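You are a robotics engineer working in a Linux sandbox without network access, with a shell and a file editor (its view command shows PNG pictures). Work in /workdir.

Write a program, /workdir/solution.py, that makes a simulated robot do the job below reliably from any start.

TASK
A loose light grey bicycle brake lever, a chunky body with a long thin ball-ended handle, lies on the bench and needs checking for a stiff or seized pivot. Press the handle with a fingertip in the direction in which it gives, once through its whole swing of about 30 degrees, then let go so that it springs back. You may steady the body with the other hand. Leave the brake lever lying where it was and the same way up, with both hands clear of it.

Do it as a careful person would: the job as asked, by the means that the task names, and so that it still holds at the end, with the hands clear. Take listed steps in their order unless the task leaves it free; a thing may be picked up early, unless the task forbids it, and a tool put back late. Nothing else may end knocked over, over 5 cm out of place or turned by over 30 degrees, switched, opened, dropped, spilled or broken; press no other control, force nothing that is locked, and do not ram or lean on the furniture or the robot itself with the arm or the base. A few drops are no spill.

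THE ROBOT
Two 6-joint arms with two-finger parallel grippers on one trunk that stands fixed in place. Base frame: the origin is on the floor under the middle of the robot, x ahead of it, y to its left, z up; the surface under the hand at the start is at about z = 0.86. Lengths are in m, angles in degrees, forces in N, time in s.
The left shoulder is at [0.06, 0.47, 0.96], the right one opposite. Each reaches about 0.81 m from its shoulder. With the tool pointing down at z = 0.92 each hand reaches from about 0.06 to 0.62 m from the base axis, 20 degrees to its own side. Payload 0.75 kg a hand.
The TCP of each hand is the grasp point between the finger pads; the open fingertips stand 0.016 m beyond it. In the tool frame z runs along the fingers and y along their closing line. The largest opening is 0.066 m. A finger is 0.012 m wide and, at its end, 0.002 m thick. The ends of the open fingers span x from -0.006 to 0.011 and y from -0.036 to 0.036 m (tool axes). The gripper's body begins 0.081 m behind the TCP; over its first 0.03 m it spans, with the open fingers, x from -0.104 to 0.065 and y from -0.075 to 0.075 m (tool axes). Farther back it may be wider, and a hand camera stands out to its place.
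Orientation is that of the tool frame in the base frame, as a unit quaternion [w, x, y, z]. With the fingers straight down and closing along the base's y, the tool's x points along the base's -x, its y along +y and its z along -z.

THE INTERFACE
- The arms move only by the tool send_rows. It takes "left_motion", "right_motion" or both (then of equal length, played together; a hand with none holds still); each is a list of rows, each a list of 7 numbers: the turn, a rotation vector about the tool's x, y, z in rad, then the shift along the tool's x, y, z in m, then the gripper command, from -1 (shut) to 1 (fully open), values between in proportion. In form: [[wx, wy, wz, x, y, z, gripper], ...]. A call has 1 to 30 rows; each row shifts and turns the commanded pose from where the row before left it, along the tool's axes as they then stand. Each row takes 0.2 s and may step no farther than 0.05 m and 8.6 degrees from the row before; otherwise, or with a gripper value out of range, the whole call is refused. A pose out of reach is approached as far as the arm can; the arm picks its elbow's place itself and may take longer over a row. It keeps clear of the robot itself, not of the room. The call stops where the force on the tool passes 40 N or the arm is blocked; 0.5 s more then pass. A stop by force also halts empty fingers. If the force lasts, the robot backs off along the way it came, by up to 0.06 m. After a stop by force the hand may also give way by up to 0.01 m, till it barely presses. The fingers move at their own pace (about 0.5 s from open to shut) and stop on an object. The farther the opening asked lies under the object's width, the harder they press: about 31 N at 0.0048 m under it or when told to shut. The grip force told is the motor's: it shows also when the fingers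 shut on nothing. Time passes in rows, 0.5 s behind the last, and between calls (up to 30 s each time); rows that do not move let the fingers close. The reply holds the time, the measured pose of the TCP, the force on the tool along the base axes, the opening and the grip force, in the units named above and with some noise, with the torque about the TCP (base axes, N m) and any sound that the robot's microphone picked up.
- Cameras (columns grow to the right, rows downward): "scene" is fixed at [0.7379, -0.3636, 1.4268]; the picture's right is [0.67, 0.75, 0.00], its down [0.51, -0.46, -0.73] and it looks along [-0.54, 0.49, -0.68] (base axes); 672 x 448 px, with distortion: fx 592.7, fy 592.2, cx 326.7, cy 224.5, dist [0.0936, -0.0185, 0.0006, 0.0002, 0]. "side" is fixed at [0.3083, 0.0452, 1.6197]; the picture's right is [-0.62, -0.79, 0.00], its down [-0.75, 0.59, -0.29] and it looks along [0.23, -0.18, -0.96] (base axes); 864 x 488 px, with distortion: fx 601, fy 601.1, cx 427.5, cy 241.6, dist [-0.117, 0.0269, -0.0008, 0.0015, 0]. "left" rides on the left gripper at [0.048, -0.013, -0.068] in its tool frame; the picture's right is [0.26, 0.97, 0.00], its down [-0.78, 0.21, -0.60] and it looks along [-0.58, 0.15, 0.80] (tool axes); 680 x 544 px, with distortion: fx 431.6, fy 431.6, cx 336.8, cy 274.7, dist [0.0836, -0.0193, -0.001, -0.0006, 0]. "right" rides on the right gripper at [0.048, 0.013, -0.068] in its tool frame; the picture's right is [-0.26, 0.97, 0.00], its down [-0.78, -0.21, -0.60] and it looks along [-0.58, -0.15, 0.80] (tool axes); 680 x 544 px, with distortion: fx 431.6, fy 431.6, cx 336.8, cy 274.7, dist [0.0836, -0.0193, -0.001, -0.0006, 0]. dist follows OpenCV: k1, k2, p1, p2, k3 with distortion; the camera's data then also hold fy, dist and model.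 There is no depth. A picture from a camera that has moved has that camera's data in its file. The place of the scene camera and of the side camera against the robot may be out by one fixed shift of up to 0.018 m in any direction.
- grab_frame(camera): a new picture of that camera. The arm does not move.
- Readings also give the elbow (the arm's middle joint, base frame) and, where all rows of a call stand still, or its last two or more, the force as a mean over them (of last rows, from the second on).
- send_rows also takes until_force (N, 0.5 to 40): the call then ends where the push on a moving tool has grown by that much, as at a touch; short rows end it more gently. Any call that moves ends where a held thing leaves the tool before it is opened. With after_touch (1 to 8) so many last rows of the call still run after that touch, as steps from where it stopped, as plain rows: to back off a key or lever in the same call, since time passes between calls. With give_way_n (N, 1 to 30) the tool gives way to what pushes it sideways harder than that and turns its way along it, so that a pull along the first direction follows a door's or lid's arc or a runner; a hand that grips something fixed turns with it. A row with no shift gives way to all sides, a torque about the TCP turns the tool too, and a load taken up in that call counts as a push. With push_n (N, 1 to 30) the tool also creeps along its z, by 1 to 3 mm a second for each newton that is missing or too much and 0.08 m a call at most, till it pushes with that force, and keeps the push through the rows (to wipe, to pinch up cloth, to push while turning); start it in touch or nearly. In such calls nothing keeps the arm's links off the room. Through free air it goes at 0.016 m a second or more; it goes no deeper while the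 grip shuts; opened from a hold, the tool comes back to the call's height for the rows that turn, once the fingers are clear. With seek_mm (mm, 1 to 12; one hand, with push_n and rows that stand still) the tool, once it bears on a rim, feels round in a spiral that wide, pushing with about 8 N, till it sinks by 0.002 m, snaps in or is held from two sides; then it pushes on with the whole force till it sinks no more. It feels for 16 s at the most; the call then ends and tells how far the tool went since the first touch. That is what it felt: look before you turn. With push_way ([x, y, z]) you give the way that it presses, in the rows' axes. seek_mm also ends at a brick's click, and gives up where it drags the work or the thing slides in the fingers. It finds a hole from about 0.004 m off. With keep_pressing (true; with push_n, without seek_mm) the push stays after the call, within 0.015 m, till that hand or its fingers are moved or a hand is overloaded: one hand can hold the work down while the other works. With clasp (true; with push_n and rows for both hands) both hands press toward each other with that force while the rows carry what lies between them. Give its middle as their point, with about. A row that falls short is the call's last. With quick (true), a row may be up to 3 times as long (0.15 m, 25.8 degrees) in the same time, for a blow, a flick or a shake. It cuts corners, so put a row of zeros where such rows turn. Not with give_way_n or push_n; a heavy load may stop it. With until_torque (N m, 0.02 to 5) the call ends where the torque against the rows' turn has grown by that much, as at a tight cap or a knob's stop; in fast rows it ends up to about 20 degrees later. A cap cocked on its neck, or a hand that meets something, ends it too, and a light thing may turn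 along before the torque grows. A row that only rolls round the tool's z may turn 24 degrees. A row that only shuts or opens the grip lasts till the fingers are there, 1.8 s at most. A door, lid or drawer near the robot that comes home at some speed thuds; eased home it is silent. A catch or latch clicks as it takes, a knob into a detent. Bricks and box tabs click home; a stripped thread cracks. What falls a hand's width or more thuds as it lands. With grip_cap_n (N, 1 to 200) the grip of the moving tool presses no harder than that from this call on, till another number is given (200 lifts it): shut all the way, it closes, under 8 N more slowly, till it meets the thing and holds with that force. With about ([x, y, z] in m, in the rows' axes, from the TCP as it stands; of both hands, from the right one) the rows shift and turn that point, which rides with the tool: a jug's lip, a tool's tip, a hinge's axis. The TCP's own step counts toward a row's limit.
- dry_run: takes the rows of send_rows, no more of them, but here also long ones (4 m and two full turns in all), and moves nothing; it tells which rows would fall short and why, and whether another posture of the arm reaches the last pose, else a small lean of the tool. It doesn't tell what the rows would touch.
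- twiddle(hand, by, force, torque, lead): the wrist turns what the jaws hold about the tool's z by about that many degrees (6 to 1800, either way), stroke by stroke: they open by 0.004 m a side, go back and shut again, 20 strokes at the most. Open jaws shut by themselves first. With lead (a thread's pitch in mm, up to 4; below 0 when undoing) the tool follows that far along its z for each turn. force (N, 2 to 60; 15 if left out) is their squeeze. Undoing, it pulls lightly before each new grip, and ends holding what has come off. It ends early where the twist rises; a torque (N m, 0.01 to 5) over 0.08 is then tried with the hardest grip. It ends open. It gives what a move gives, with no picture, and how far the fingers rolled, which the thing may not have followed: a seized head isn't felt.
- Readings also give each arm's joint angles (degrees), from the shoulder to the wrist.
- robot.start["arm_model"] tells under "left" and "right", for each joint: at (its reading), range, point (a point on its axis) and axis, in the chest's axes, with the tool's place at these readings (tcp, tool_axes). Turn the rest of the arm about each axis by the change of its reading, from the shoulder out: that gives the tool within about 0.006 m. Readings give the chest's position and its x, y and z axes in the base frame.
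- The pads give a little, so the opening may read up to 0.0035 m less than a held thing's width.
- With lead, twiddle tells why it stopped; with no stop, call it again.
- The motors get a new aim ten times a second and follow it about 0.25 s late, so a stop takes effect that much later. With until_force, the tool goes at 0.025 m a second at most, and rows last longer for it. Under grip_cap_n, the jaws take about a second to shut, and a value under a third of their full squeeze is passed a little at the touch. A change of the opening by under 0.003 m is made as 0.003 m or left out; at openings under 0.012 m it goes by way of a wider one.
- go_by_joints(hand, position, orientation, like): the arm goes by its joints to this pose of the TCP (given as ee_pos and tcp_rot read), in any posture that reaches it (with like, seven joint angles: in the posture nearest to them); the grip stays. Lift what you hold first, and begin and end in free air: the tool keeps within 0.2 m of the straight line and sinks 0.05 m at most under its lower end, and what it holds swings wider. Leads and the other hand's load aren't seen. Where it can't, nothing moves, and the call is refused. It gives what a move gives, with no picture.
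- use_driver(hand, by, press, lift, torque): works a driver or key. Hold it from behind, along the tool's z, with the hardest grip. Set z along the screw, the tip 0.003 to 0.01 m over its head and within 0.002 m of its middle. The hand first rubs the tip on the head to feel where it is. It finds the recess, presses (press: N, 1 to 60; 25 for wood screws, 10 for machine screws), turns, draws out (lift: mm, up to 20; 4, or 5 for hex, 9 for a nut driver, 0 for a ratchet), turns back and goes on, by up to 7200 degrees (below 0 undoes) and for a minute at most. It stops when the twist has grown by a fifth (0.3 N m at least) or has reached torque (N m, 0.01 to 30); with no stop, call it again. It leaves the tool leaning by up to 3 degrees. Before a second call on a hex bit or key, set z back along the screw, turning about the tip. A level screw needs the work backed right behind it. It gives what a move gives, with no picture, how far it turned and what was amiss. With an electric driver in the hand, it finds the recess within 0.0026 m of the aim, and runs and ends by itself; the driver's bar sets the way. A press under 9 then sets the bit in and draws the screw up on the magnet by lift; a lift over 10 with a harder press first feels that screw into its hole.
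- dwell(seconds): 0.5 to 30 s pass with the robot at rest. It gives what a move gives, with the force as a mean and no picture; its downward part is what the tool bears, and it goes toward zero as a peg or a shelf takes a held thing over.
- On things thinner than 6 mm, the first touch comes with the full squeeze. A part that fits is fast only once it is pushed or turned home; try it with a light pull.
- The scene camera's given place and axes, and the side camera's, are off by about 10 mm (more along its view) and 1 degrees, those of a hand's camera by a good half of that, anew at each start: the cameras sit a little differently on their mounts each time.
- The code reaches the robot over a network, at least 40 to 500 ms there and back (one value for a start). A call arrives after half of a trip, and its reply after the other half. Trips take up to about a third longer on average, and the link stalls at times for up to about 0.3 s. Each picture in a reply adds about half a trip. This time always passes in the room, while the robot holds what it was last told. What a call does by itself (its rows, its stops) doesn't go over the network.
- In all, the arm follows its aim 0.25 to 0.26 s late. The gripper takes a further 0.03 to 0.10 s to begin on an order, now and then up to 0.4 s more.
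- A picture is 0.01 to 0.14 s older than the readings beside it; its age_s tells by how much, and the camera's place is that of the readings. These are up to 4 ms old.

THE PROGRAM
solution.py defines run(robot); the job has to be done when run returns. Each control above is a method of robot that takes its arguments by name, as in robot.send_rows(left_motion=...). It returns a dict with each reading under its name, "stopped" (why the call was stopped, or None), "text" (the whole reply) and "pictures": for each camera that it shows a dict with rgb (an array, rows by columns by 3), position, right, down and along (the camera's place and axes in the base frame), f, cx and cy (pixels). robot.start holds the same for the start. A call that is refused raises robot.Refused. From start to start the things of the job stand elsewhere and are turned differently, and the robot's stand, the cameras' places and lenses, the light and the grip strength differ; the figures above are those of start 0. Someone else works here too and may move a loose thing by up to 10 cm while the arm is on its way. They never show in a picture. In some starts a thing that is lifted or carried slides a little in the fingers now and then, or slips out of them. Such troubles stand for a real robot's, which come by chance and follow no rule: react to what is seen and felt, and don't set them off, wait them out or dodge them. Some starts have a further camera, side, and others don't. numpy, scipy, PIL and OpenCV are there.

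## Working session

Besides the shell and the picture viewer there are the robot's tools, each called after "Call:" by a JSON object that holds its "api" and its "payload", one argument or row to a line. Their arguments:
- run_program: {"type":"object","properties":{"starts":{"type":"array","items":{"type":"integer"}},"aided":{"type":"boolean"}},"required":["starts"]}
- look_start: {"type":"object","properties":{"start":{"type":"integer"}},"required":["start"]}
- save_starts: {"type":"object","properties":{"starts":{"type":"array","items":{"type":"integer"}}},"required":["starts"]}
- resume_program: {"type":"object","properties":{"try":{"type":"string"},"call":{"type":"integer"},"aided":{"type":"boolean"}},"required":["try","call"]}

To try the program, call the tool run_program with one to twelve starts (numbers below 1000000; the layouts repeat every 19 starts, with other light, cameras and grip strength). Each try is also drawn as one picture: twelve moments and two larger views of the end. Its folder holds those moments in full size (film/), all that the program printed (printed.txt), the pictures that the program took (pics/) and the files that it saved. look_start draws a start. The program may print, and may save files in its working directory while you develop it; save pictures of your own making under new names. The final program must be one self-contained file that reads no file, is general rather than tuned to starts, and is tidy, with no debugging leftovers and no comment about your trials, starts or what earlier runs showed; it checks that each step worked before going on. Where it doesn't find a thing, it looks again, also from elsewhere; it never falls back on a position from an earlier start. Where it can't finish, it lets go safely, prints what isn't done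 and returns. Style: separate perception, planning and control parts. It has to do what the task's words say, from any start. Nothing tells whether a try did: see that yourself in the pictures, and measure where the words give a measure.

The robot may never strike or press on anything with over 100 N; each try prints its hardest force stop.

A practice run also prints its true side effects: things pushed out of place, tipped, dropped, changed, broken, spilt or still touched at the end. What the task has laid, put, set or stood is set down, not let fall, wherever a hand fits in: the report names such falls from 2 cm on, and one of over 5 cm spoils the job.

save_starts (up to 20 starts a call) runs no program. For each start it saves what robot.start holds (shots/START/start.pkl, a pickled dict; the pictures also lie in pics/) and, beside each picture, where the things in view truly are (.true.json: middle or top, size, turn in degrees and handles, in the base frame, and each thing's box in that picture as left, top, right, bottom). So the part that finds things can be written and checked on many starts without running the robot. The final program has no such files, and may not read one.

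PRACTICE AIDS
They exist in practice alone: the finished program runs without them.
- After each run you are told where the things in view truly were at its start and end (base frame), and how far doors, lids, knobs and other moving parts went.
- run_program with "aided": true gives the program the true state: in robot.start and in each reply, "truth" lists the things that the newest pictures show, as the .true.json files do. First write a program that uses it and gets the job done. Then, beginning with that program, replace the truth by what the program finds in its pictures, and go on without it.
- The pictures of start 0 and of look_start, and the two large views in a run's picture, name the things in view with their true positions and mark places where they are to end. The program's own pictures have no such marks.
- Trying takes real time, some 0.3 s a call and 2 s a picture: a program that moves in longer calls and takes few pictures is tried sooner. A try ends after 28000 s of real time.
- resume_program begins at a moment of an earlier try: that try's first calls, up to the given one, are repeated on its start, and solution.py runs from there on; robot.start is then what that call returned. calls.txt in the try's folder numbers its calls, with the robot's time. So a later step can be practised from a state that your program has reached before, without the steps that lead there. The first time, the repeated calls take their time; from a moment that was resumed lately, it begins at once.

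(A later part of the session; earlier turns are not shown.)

View /workdir/runs/002_start0/film.png

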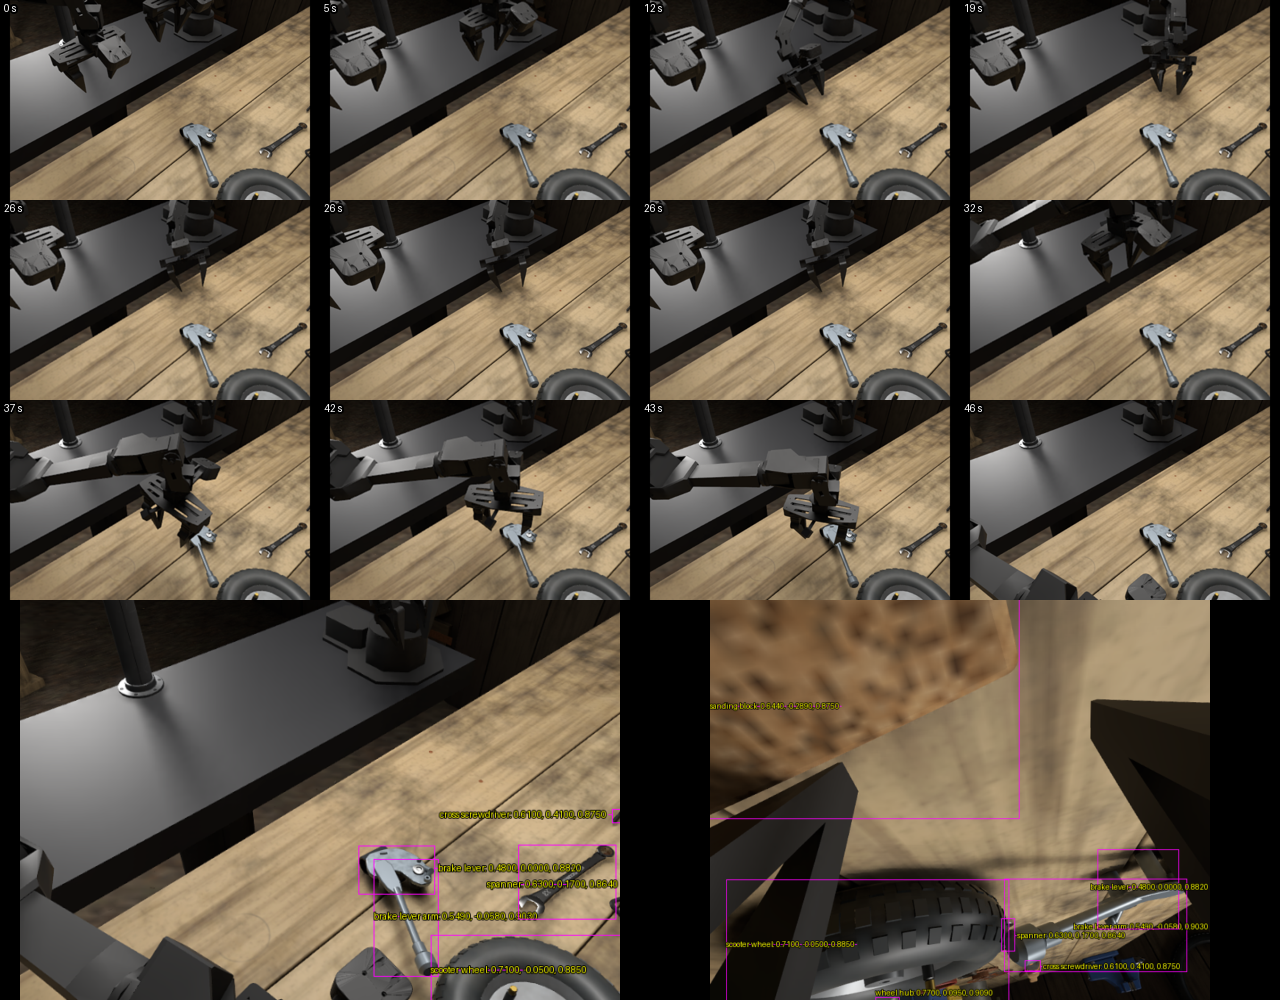

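```bash
cd /workdir; cat > work/exp_common.py <<'E'
import numpy as np, pickle
from scipy.spatial.transform import Rotation as Rot
np.set_printoptions(precision=4, suppress=True, linewidth=200)
DOWN=np.diag([-1.,1,-1])
SH={'left':np.array([.06,.47,.96]),'right':np.array([.06,-.47,.96])}
def q2R(q): return Rot.from_quat([q[1],q[2],q[3],q[0]]).as_matrix()
def R2q(R):
    x,y,z,w=Rot.from_matrix(R).as_quat(); return [w,x,y,z]
def rz(d): return Rot.from_euler('z',d,degrees=True).as_matrix()
def ry(d): return Rot.from_euler('y',d,degrees=True).as_matrix()
def rx(d): return Rot.from_euler('x',d,degrees=True).as_matrix()
def ori(az,lean,roll=0): return rz(az)@ry(-lean)@DOWN@rz(roll)
def wristd(h,p,R): return np.linalg.norm(np.array(p)-0.1997*R[:,2]-SH[h])
STD=('time_s','left_','right_','chest')
def extra(r): return [l for l in r['text'].split('\n') if not l.startswith(STD) and 'joints allow' not in l]
class Bot:
    def __init__(s,robot):
        s.r=robot; s.last=robot.start; s.log=[]
        s.cmd={h:(np.array(robot.start[h+'_ee_pos']),q2R(robot.start[h+'_tcp_rot'])) for h in('left','right')}
        s.grip={'left':1.,'right':1.}
    def meas(s,h): return np.array(s.last[h+'_ee_pos']),q2R(s.last[h+'_tcp_rot'])
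    def rows(s,h,p,R,n):
        p0,R0=s.cmd[h]; rv=Rot.from_matrix(R0.T@R).as_rotvec()/n; out=[]; Rc=R0
        for i in range(n):
            out.append([*map(float,rv),*map(float,Rc.T@(p-p0)/n),s.grip[h]]); Rc=Rc@Rot.from_rotvec(rv).as_matrix()
        return out
    def move(s,goals,step=0.025,ang=6,hold=0,**kw):
        n=1
        for h,(p,R) in goals.items():
            n=max(n,int(np.ceil(np.linalg.norm(np.array(p)-s.cmd[h][0])/step)),int(np.ceil(np.degrees(Rot.from_matrix(s.cmd[h][1].T@R).magnitude())/ang)))
        n=min(n,30-hold)
        a={h+'_motion':s.rows(h,np.array(p),R,n)+[[0]*6+[s.grip[h]]]*hold for h,(p,R) in goals.items()}
        s.last=s.r.send_rows(**a,**kw)
        for h,(p,R) in goals.items(): s.cmd[h]=(np.array(p),R)
        s.show(goals)
        if extra(s.last) or s.last['stopped']:
            print('   ',extra(s.last))
            for h in goals:
                if np.linalg.norm(s.meas(h)[0]-s.cmd[h][0])>0.02 or s.last['stopped']: s.cmd[h]=s.meas(h)
        return s.last
    def show(s,hs):
        for h in hs:
            p,R=s.meas(h)
            print('t%.1f'%s.last['time_s'],h,'cmd',s.cmd[h][0].round(3),'wd %.3f'%wristd(h,*s.cmd[h]),'err',((p-s.cmd[h][0])*1e3).round(1),np.degrees(Rot.from_matrix(R@s.cmd[h][1].T).as_rotvec()).round(1),'F',s.last[h+'_wrist_force'],'w',s.last[h+'_width'],s.last[h+'_finger_force'],s.last['stopped'] or '')
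    def snap(s,c,tag=''):
        r=s.r.grab_frame(camera=c); s.log.append((tag,c,r,{k:v for k,v in s.last.items() if k!='pictures'})); return r
    def save(s): pickle.dump(s.log,open('log.pkl','wb'))
E
cat > work/e2.py <<'E'
CAM={'left':(np.array([.048,-.013,-.068]),np.array([-.58,.15,.80])),'right':(np.array([.048,.013,-.068]),np.array([-.58,-.15,.80]))}
def view(h,c,d,R):
    o,a=CAM[h]; return c-R@(o+a/np.linalg.norm(a)*d),R
VIEWS={'left':[(.22,-45,10,0),(.17,-45,25,0),(.17,-20,10,0),(.17,-50,25,-60),(.17,-50,25,-110),(.17,-50,30,-170),(.21,-50,30,-170),(.17,-50,25,-90),(.17,-50,25,0),(.17,-50,25,50),(.16,-80,30,0),(.16,-10,35,0),(.18,-45,40,0)],
 'right':[(.22,45,10,0),(.17,45,25,0),(.17,50,25,60),(.17,50,25,110),(.17,50,30,170),(.22,50,30,170),(.17,50,25,90),(.17,50,25,0),(.17,50,25,-50),(.17,80,30,0),(.17,15,35,0),(.18,45,40,0)]}
def run(robot):
    b=Bot(robot)
    T={t['name']:t for t in robot.start['truth']}
    c=np.array(T['brake lever']['centre'])+[0,0,0.01]
    b.move({'right':(np.array([0.28,-0.33,1.08]),ori(30,0))})
    for h,s in (('left',1),('right',-1)):
        for d,az,lean,roll in VIEWS[h]:
            p,R=view(h,c+([0.03,-0.02,0] if d>0.2 else 0),d,ori(az,lean,roll))
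            if wristd(h,p,R)>0.598: print('skip',d,az,lean,roll); continue
            b.move({h:(p,R)},hold=2)
            b.snap(h)
        b.snap('scene')
        b.move({h:(np.array([0.28,0.33*s,1.08]),ori(-30*s,0))})
    b.snap('scene');b.snap('side')
    for L in (0.0,20,40,55,65):
        p0,R0=b.cmd['right'];R=ori(45,L)
        rows=[]
        p1=np.array([0.36,-0.17,0.95])
        rows=b.rows('right',p1,R,1)
        d=R.T@np.array([.7071,.7071,0])*0.015
        rows+=[[0,0,0,*d,1]]*29
        r=robot.dry_run(right_motion=rows)
        print(L,r['text'][:900], [k for k in r])
    b.save()
E
cat work/exp_common.py work/e2.py > solution.py
python3 - <<'E'
exec(open('/workdir/solution.py').read())
c=np.array([.38,0,.892])
for h in VIEWS:
    for d,az,lean,roll in VIEWS[h]:
        p,R=view(h,c+([0.03,-0.02,0] if d>0.2 else 0),d,ori(az,lean,roll))
        print(h,d,az,lean,roll,p,round(wristd(h,p,R),3),'cam',p+R@CAM[h][0]-c)
E
```

```text
left 0.22 -45 10 0 [0.3271 0.0346 0.9846] 0.526 cam [-0.1039  0.0672  0.1513]
left 0.17 -45 25 0 [0.3183 0.044  0.9323] 0.444 cam [-0.1219  0.0858  0.0816]
left 0.17 -20 10 0 [0.3177 0.0093 0.9502] 0.536 cam [-0.1222  0.0173  0.1169]
left 0.17 -50 25 -60 [ 0.3147 -0.0001  0.9476] 0.483 cam [-0.1281 -0.0002  0.1118]
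left 0.17 -50 25 -110 [ 0.3453 -0.026   0.966 ] 0.524 cam [-0.0677 -0.05    0.1477]
left 0.17 -50 30 -170 [ 0.3898 -0.0062  0.977 ] 0.516 cam [ 0.0189 -0.0101  0.1686]
left 0.21 -50 30 -170 [ 0.4243 -0.0286  1.0167] 0.567 cam [ 0.0534 -0.0325  0.2083]
left 0.17 -50 25 -90 [ 0.33   -0.0192  0.959 ] 0.509 cam [-0.0977 -0.0371  0.1341]
left 0.17 -50 25 0 [0.3224 0.0492 0.9323] 0.44 cam [-0.114   0.0961  0.0816]
left 0.17 -50 25 50 [0.3605 0.0711 0.9359] 0.444 cam [-0.04    0.1397  0.0883]
left 0.16 -80 30 0 [0.3572 0.0659 0.9216] 0.436 cam [-0.0487  0.1381  0.0645]
left 0.16 -10 35 0 [0.308  0.0015 0.9155] 0.483 cam [-0.1514  0.0023  0.0517]
left 0.18 -45 40 0 [0.3049 0.0553 0.914 ] 0.374 cam [-0.1412  0.103   0.0432]
right 0.22 45 10 0 [ 0.3271 -0.0746  0.9846] 0.495 cam [-0.1039 -0.1072  0.1513]
right 0.17 45 25 0 [ 0.3183 -0.044   0.9323] 0.444 cam [-0.1219 -0.0858  0.0816]
right 0.17 50 25 60 [0.3147 0.0001 0.9476] 0.483 cam [-0.1281  0.0002  0.1118]
right 0.17 50 25 110 [0.3453 0.026  0.966 ] 0.524 cam [-0.0677  0.05    0.1477]
right 0.17 50 30 170 [0.3898 0.0062 0.977 ] 0.516 cam [0.0189 0.0101 0.1686]
right 0.22 50 30 170 [ 0.4254 -0.0108  1.0266] 0.543 cam [ 0.0545 -0.0069  0.2182]
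right 0.17 50 25 90 [0.33   0.0192 0.959 ] 0.509 cam [-0.0977  0.0371  0.1341]
right 0.17 50 25 0 [ 0.3224 -0.0492  0.9323] 0.44 cam [-0.114  -0.0961  0.0816]
right 0.17 50 25 -50 [ 0.3605 -0.0711  0.9359] 0.444 cam [-0.04   -0.1397  0.0883]
right 0.17 80 30 0 [ 0.3541 -0.0745  0.9256] 0.429 cam [-0.0518 -0.1467  0.0685]
right 0.17 15 35 0 [ 0.299  -0.0088  0.9187] 0.467 cam [-0.1601 -0.0165  0.0549]
right 0.18 45 40 0 [ 0.3049 -0.0553  0.914 ] 0.374 cam [-0.1412 -0.103   0.0432]
```

```bash
cd /workdir; sed -i 's/(.16,-80,30,0),(.16,-10,35,0),(.18,-45,40,0)/(.19,-80,30,0),(.195,-10,35,0),(.199,-45,40,0)/; s/(.17,80,30,0),(.17,15,35,0),(.18,45,40,0)/(.19,80,30,0),(.195,15,35,0),(.199,45,40,0)/' work/e2.py; cat work/exp_common.py work/e2.py > solution.py
```

```text
(no output)
```

Call:
{"api": "run_program", "payload": {
  "starts": [4],
  "aided": true
}}

```text
start 4: the program ran to its end; ended at 81 s after 62 calls; force stops 0; side effects: none; picture: runs/003_start4/film.png
truly, at the start (base frame, m): brake lever arm middle [0.449, -0.058, 0.903], turned to -0.0 degrees (shut 0.0, open 30.0); brake lever middle [0.38, 0.0, 0.882], turned -90.0 degrees; spanner middle [0.53, 0.17, 0.864], turned -96.0 degrees; hex key middle [0.61, 0.21, 0.862], turned -110.0 degrees; scooter wheel middle [0.61, -0.05, 0.885], turned 180.0 degrees; hub nut middle [0.67, 0.095, 0.944], turned 180.0 degrees; nut middle [0.59, 0.27, 0.864], turned -140.0 degrees; sanding block middle [0.54, -0.28, 0.875], turned -170.0 degrees; wheel hub middle [0.67, 0.095, 0.909], turned 180.0 degrees; nut middle [0.59, 0.305, 0.864], turned -160.0 degrees; nut middle [0.59, 0.34, 0.864], turned 180.0 degrees; cross screwdriver middle [0.51, 0.41, 0.875], turned -85.0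 degrees; right bench drawer middle [0.424, -0.3, 0.723], slid to 0.0 (shut 0.0, open 0.34); grease tin middle [0.67, 0.31, 0.874], turned 180.0 degrees
truly, at the end (base frame, m): brake lever arm middle [0.449, -0.058, 0.903], turned to -0.0 degrees (shut 0.0, open 30.0); cross screwdriver middle [0.51, 0.41, 0.875], turned -85.0 degrees; sanding block middle [0.54, -0.28, 0.875], turned -170.0 degrees; short mudguard middle [0.34, -0.6, 0.886], turned -92.0 degrees; spanner middle [0.53, 0.17, 0.864], turned -96.0 degrees; nut middle [0.59, 0.34, 0.864], turned 180.0 degrees; nut middle [0.59, 0.305, 0.864], turned -160.0 degrees; nut middle [0.59, 0.27, 0.864], turned -140.0 degrees; right bench drawer middle [0.424, -0.3, 0.723], slid to 0.0 (shut 0.0, open 0.34); brake lever middle [0.38, 0.0, 0.882], turned -90.0 degrees; hex key middle [0.61, 0.21, 0.862], turned -110.0 degrees; small greasy sprocket middle [0.64, 0.45, 0.866], turned 180.0 degrees; grease tin middle [0.67, 0.31, 0.874], turned 180.0 degrees; sponge middle [0.68, -0.29, 0.876]
truly, parts that move: brake lever arm turns from 0 (shut) to 30 (open) degrees: -0 at the start, -0 to -0 on the way, -0 at the end; right bench drawer slides from 0 (shut) to 340 (open) mm: 0 at the start, 0 to 0 on the way, 0 at the end; gauge needle turns from 0 (shut) to 240 (open) degrees: -0 at the start, -0 to -0 on the way, -0 at the end
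md [0.39  0.006 0.977] wd 0.516 err [  0.5   1.9 -12.3] [-2.  -0.1  2.7] F [9.1, 15.3, 2.6] w 0.066 0.1 
t57.6 right cmd [ 0.425 -0.011  1.027] wd 0.543 err [-1.8  3.  -9.7] [-1.4  0.1  2.2] F [-10.7, -11.2, -8.3] w 0.066 0.0 
t61.6 right cmd [0.33  0.019 0.959] wd 0.509 err [  0.4  -1.2 -10.4] [-1.7  0.1  1.6] F [9.0, 16.2, 2.7] w 0.066 0.0 
t65.7 right cmd [ 0.322 -0.049  0.932] wd 0.440 err [  1.4  -2.2 -11.4] [-2.1  0.2  2.4] F [7.3, 15.5, -2.9] w 0.066 0.0 
t68.7 right cmd [ 0.361 -0.071  0.936] wd 0.444 err [ -1.   -3.  -12.3] [-1.9  0.4  2.6] F [-3.7, -4.6, -7.9] w 0.066 0.1 
t70.8 right cmd [ 0.348 -0.092  0.934] wd 0.416 err [  4.6  -0.4 -11. ] [-1.4  0.3  2.3] F [12.2, 14.2, -1.8] w 0.066 0.1 
t74.1 right cmd [ 0.275 -0.011  0.927] wd 0.461 err [ 1.  -7.1  0.6] [-0.8 -0.4  2.1] F [-3.1, -18.3, -1.1] w 0.066 0.1 
t76.5 right cmd [ 0.29  -0.066  0.919] wd 0.360 err [ 2.7 -2.8 -8.5] [-2.  -0.3  1.8] F [5.3, 16.0, -4.9] w 0.066 0.2 
t80.0 right cmd [ 0.28 -0.33  1.08] wd 0.413 err [10.6 -1.6 -3.5] [-0.8  0.4  2.2] F [-1.5, -0.1, -9.9] w 0.066 0.0 
0.0 right hand would fall short: row 11, 12, 13, 14, 15, 16, 17, 18, 19, 20, 21, 22, 23, 24, 25, 26, 27, 28, 29, 30 (row 11: the arm is stretched; short by 0.004 m and 0.0 degrees; no clear posture reaches the last pose from here) ['stopped', 'text', 'right hand would fall short', 'truth', 'pictures']
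20 right hand would fall short: row 16, 17, 18, 19, 20, 21, 22, 23, 24, 25, 26, 27, 28, 29, 30 (row 16: the arm is stretched; short by 0.008 m and 0.0 degrees; no clear posture reaches the last pose from here) ['stopped', 'text', 'right hand would fall short', 'truth', 'pictures']
40 right hand would fall short: row 21, 22, 23, 24, 25, 26, 27, 28, 29, 30 (row 21: the arm is stretched; short by 0.013 m and 0.0 degrees; no clear posture reaches the last pose from here) ['stopped', 'text', 'right hand would fall short', 'truth', 'pictures']
55 right hand would fall short: row 1, 2, 24, 25, 26, 27, 28, 29, 30 (row 1: the arm can't take that pose from this posture; short by 0.016 m and 4.0 degrees; no clear posture reaches the last pose from here) ['stopped', 'text', 'right hand would fall short', 'truth', 'pictures']
65 right hand would fall short: row 1, 2, 3, 4, 5, 6, 18, 19, 20, 25, 26, 27, 28, 29, 30 (row 1: the arm can't take that pose from this posture; short by 0.042 m and 13.0 degrees; no clear posture reaches the last pose from here) ['stopped', 'text', 'right hand would fall short', 'truth', 'pictures']
```

```bash
cd /workdir; head -24 runs/003_start4/printed.txt | cut -c1-200; python3 - <<'E'
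import pickle,cv2,numpy as np
L=pickle.load(open('runs/003_start4/log.pkl','rb'))
ims=[]
for i,(tag,c,r,last) in enumerate(L):
    if c in('left','right'):
        im=cv2.resize(r['pictures'][c]['rgb'][...,::-1],(380,304),interpolation=cv2.INTER_AREA); cv2.putText(im,f'{i}{c[0]}',(5,25),0,0.8,(0,255,255),2); ims.append(im)
while len(ims)%5: ims.append(ims[0]*0)
cv2.imwrite('work/z.png',np.vstack([np.hstack(ims[r*5:r*5+5]) for r in range(len(ims)//5)]))
E
```

```text
t1.8 right cmd [ 0.28 -0.33  1.08] wd 0.413 err [ 2.4  2.1 -0.5] [-0.2  0.7  0.1] F [12.8, 7.7, 8.3] w 0.066 0.0 
t4.4 left cmd [0.327 0.035 0.985] wd 0.526 err [ 3.4  0.8 -0.4] [0.1 0.  0.4] F [7.2, -11.0, 5.4] w 0.066 0.1 
t6.1 left cmd [0.318 0.044 0.932] wd 0.444 err [ 2.4  0.3 -7.2] [1.  0.6 0.4] F [9.0, -16.3, -0.6] w 0.066 0.0 
t8.3 left cmd [0.318 0.009 0.95 ] wd 0.536 err [1.3 2.4 4. ] [-0.3 -0.3 -0.1] F [-9.0, 21.0, -5.7] w 0.066 0.1 
t10.6 left cmd [ 0.315 -0.     0.948] wd 0.483 err [  1.5   0.1 -11.3] [1.2 0.4 0.1] F [8.4, -15.1, -1.5] w 0.066 0.0 
t13.6 left cmd [ 0.345 -0.026  0.966] wd 0.524 err [-1.9 -0.2  2.6] [-0.  -0.1 -0.3] F [-11.0, 18.1, -5.2] w 0.066 0.2 
t16.9 left cmd [ 0.39  -0.006  0.977] wd 0.516 err [ -0.5  -1.6 -13. ] [ 2.3  0.2 -2.2] F [7.1, -12.4, -1.0] w 0.066 0.1 
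t18.7 left cmd [ 0.424 -0.029  1.017] wd 0.567 err [-3.4  0.4  2.6] [ 0.6 -0.8 -2.4] F [-15.8, 20.5, -8.2] w 0.066 0.1 
t22.6 left cmd [ 0.33  -0.019  0.959] wd 0.509 err [  1.6   2.8 -13.9] [ 1.8  0.3 -1.5] F [6.1, -11.5, -3.3] w 0.066 0.0 
t26.8 left cmd [0.322 0.049 0.932] wd 0.440 err [ 2.2  2.4 -8.9] [ 1.6  0.1 -2. ] F [6.5, -13.1, -1.7] w 0.066 0.1 
t29.8 left cmd [0.361 0.071 0.936] wd 0.444 err [ 0.9  2.1 -7.6] [ 1.5  0.4 -2.5] F [-4.0, 3.6, -6.7] w 0.066 0.0 
t31.9 left cmd [0.348 0.092 0.934] wd 0.416 err [ 4.2 -0.  -6. ] [ 1.1  0.1 -2.3] F [9.6, -11.4, -2.8] w 0.066 0.1 
t35.5 left cmd [0.275 0.002 0.927] wd 0.478 err [1.4 7.3 0.4] [ 0.4 -0.7 -2.3] F [-2.9, 16.9, -2.1] w 0.066 0.1 
t37.8 left cmd [0.29  0.066 0.919] wd 0.360 err [ 1.7  3.3 -4.7] [ 1.5 -0.6 -1.9] F [4.5, -14.8, -2.7] w 0.066 0.0 
t41.3 left cmd [0.28 0.33 1.08] wd 0.413 err [ 9.1 -0.1 -3.9] [ 0.6  0.3 -2.4] F [-0.9, -0.4, -8.9] w 0.066 0.2 
t44.7 right cmd [ 0.327 -0.075  0.985] wd 0.495 err [-0.8 -4.   1.5] [ 0.1  0.1 -0.1] F [-9.3, -15.5, -3.6] w 0.066 0.0 
t46.5 right cmd [ 0.318 -0.044  0.932] wd 0.444 err [ 0.7 -0.7 -4.1] [-0.9  0.  -0. ] F [7.2, 11.9, 2.6] w 0.066 0.1 
t49.6 right cmd [0.315 0.    0.948] wd 0.483 err [ 0.2 -2.3  1.1] [ 0.1 -0.2  0.1] F [-5.8, -15.2, -1.3] w 0.066 0.2 
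t52.5 right cmd [0.345 0.026 0.966] wd 0.524 err [-1.5 -0.8  0.5] [-0.1 -0.2  0.1] F [-10.6, -20.3, -6.1] w 0.066 0.0 
t55.9 right cmd [0.39  0.006 0.977] wd 0.516 err [  0.5   1.9 -12.3] [-2.  -0.1  2.7] F [9.1, 15.3, 2.6] w 0.066 0.1 
t57.6 right cmd [ 0.425 -0.011  1.027] wd 0.543 err [-1.8  3.  -9.7] [-1.4  0.1  2.2] F [-10.7, -11.2, -8.3] w 0.066 0.0 
t61.6 right cmd [0.33  0.019 0.959] wd 0.509 err [  0.4  -1.2 -10.4] [-1.7  0.1  1.6] F [9.0, 16.2, 2.7] w 0.066 0.0 
t65.7 right cmd [ 0.322 -0.049  0.932] wd 0.440 err [  1.4  -2.2 -11.4] [-2.1  0.2  2.4] F [7.3, 15.5, -2.9] w 0.066 0.0 
t68.7 right cmd [ 0.361 -0.071  0.936] wd 0.444 err [ -1.   -3.  -12.3] [-1.9  0.4  2.6] F [-3.7, -4.6, -7.9] w 0.066 0.1 
```

View /workdir/work/z.png

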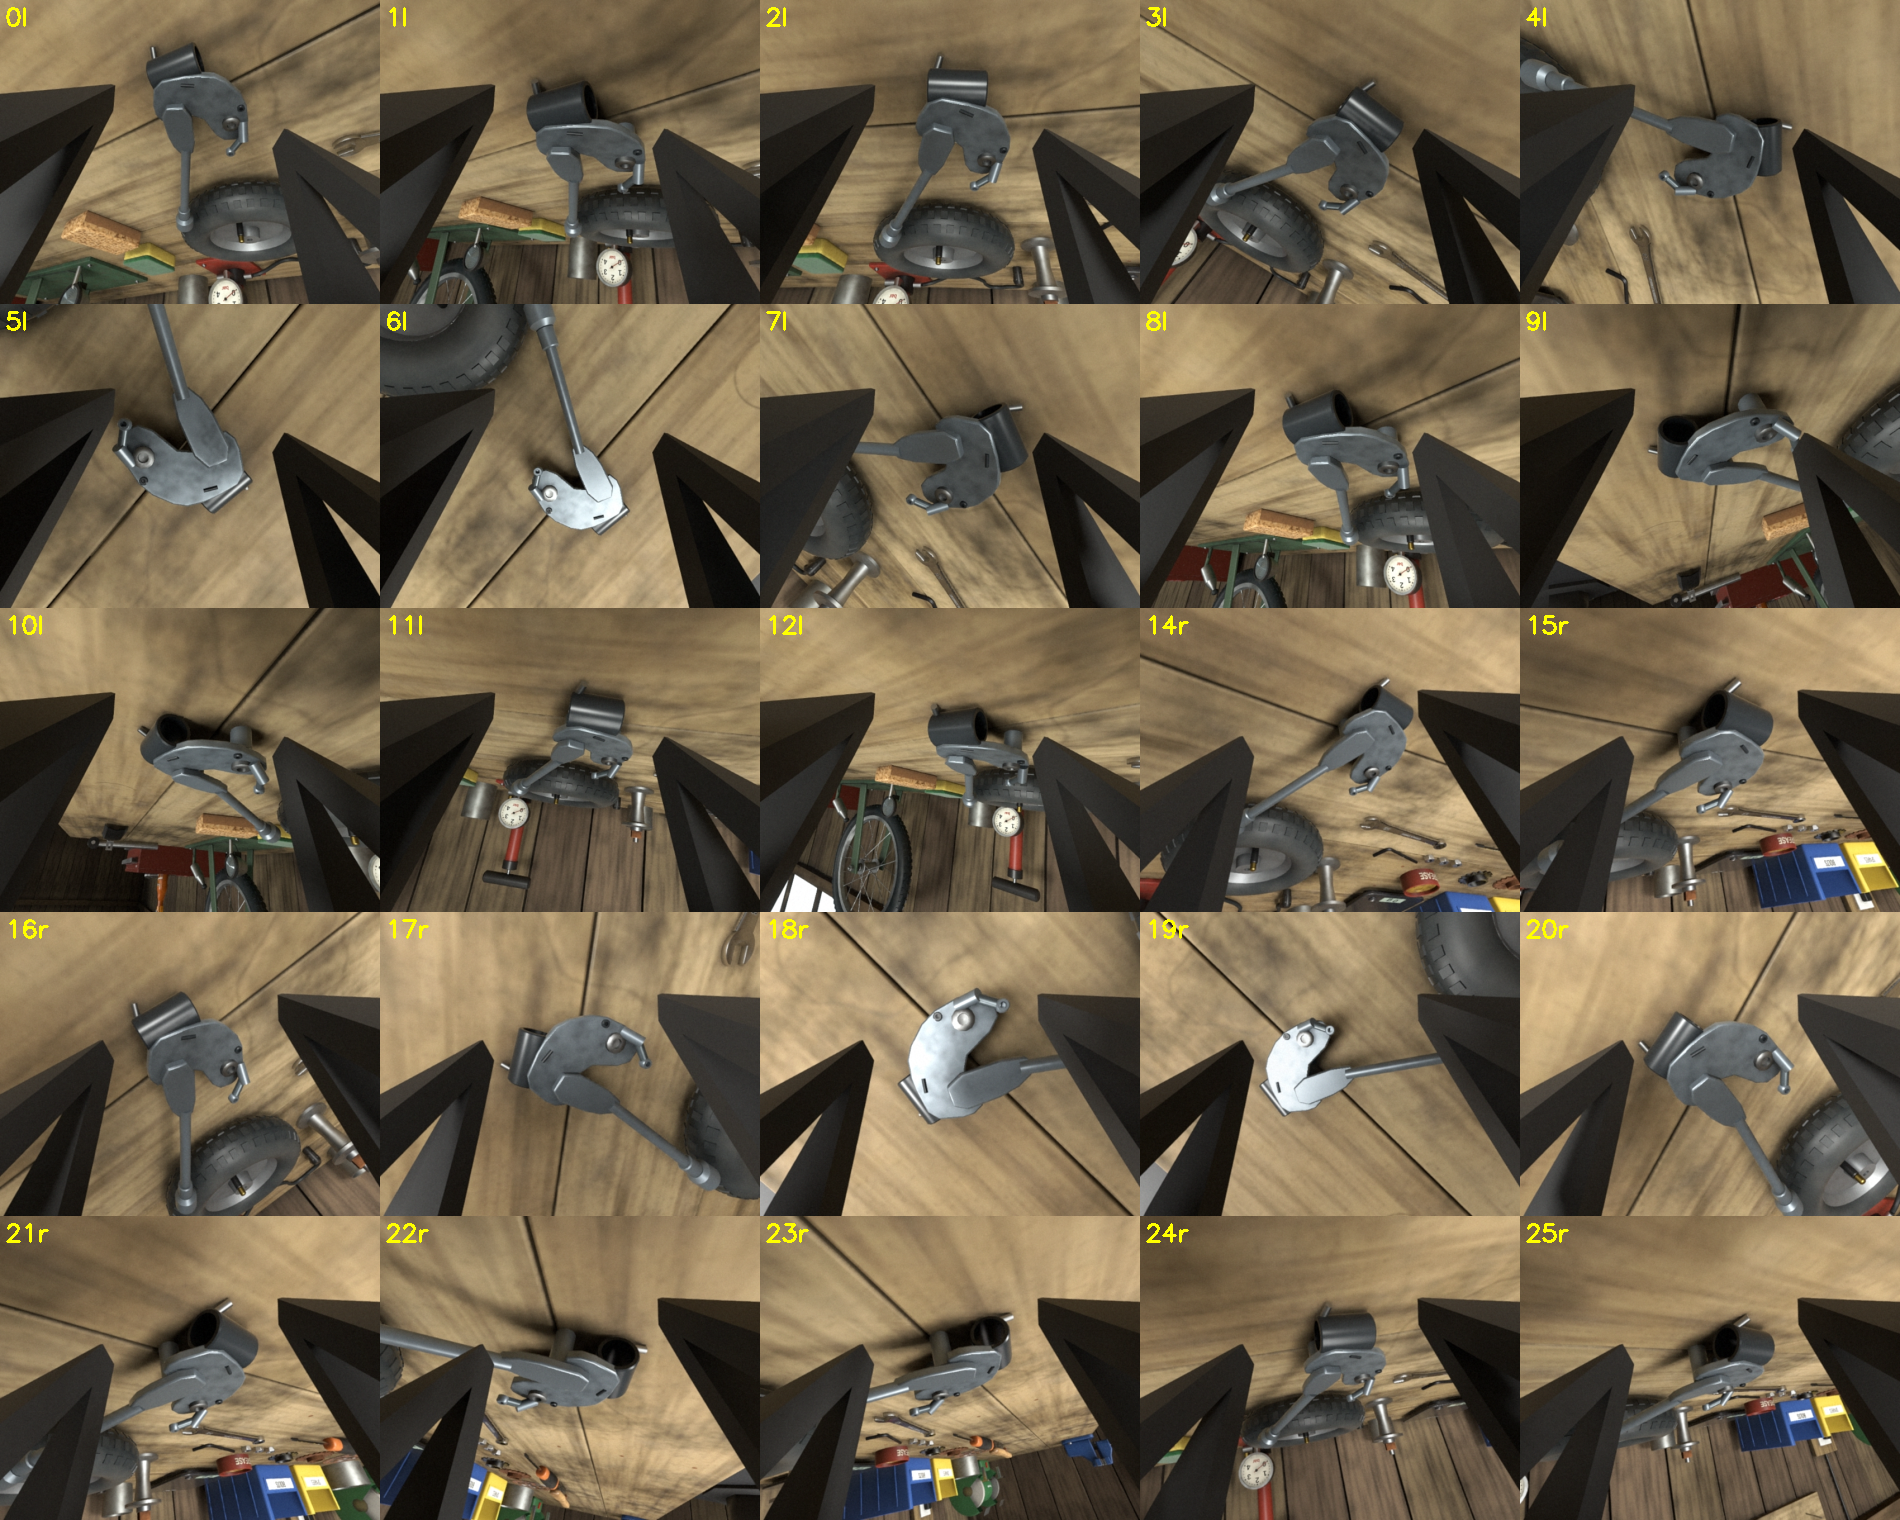

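```bash
cd /workdir; python3 - <<'E'
import pickle,cv2,numpy as np
L=pickle.load(open('runs/003_start4/log.pkl','rb'))
ims=[]
for i,c0 in [(10,(360,260)),(12,(400,250)),(22,(330,250)),(23,(330,240)),(5,(330,270)),(18,(380,270))]:
    tag,c,r,last=L[i]
    k=2.2
    M=np.array([[-k,0,320+k*c0[0]],[0,-k,300+k*c0[1]]])
    ims.append(cv2.warpAffine((255*(r['pictures'][c]['rgb'][...,::-1]/255.)**0.7).astype(np.uint8),M,(640,600),flags=cv2.INTER_CUBIC))
cv2.imwrite('work/z.png',np.vstack([np.hstack(ims[r*3:r*3+3]) for r in range(2)]))
print(L[5][2]['truth'])
E
```

```text
[{'name': 'brake lever arm', 'centre': [0.449, -0.058, 0.903], 'moves': 'turns', 'axis': [0.0, 0.0, -1.0], 'pivot': [0.384, -0.021, 0.889], 'now': -0.0, 'shut_open': [0.0, 30.0]}, {'name': 'brake lever', 'centre': [0.38, 0.0, 0.882], 'size': [0.067, 0.1, 0.046], 'yaw': -90.0, 'tilt': 0, 'foot_top_z': [0.859, 0.905]}, {'name': 'scooter wheel', 'centre': [0.61, -0.05, 0.885], 'size': [0.224, 0.224, 0.071], 'yaw': 180.0, 'tilt': 0, 'foot_top_z': [0.85, 0.92]}, {'name': 'spanner', 'centre': [0.53, 0.17, 0.864], 'size': [0.174, 0.03, 0.009], 'yaw': -96.0, 'tilt': 1, 'foot_top_z': [0.858, 0.869], 'handles': [[0.529, 0.169, 0.864]]}, {'name': 'tyre lever', 'centre': [0.346, -0.12, 0.707], 'size': [0.119, 0.021, 0.01], 'yaw': 180.0, 'tilt': 0, 'foot_top_z': [0.702, 0.712]}, {'name': 'hub nut', 'centre': [0.67, 0.095, 0.944], 'size': [0.02, 0.017, 0.012], 'yaw': 180.0, 'tilt': 0, 'foot_top_z': [0.938, 0.95]}, {'name': 'tyre lever', 'centre': [0.346, -0.17, 0.707], 'size': [0.119, 0.021, 0.01], 'yaw': -177.0, 'tilt': 0, 'foot_top_z': [0.702, 0.712]}, {'name': 'wheel hub', 'centre': [0.67, 0.095, 0.909], 'size': [0.056, 0.056, 0.098], 'yaw': 180.0, 'tilt': 0, 'foot_top_z': [0.86, 0.958]}, {'name': 'sanding block', 'centre':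 [0.54, -0.28, 0.875], 'size': [0.11, 0.062, 0.03], 'yaw': -170.0, 'tilt': 0, 'foot_top_z': [0.86, 0.89]}, {'name': 'hex key', 'centre': [0.61, 0.21, 0.862], 'size': [0.095, 0.036, 0.005], 'yaw': -110.0, 'tilt': 0, 'foot_top_z': [0.86, 0.865], 'handles': [[0.599, 0.224, 0.862]]}, {'name': 'tyre lever', 'centre': [0.346, -0.221, 0.707], 'size': [0.119, 0.021, 0.01], 'yaw': -174.0, 'tilt': 0, 'foot_top_z': [0.702, 0.712]}, {'name': 'short mudguard', 'centre': [0.34, -0.6, 0.886], 'size': [0.195, 0.06, 0.052], 'yaw': -92.0, 'tilt': 0, 'foot_top_z': [0.86, 0.912]}, {'name': 'nut', 'centre': [0.59, 0.27, 0.864], 'size': [0.019, 0.016, 0.008], 'yaw': -140.0, 'tilt': 0, 'foot_top_z': [0.86, 0.868]}, {'name': 'right bench drawer', 'centre': [0.424, -0.3, 0.723], 'handles': [[0.19, -0.3, 0.745]], 'moves': 'slides', 'axis': [-1.0, 0.0, 0.0], 'now': 0.0, 'shut_open': [0.0, 0.34]}, {'name': 'nut', 'centre': [0.59, 0.305, 0.864], 'size': [0.019, 0.016, 0.008], 'yaw': -160.0, 'tilt': 0, 'foot_top_z': [0.86, 0.868]}, {'name': 'sponge', 'centre': [0.68, -0.29, 0.876], 'corners': [[0.635, -0.32, 0.863], [0.725, -0.32, 0.863], [0.725, -0.26, 0.863], [0.635, -0.26, 0.889]], 'top_z': 0.892}]
```

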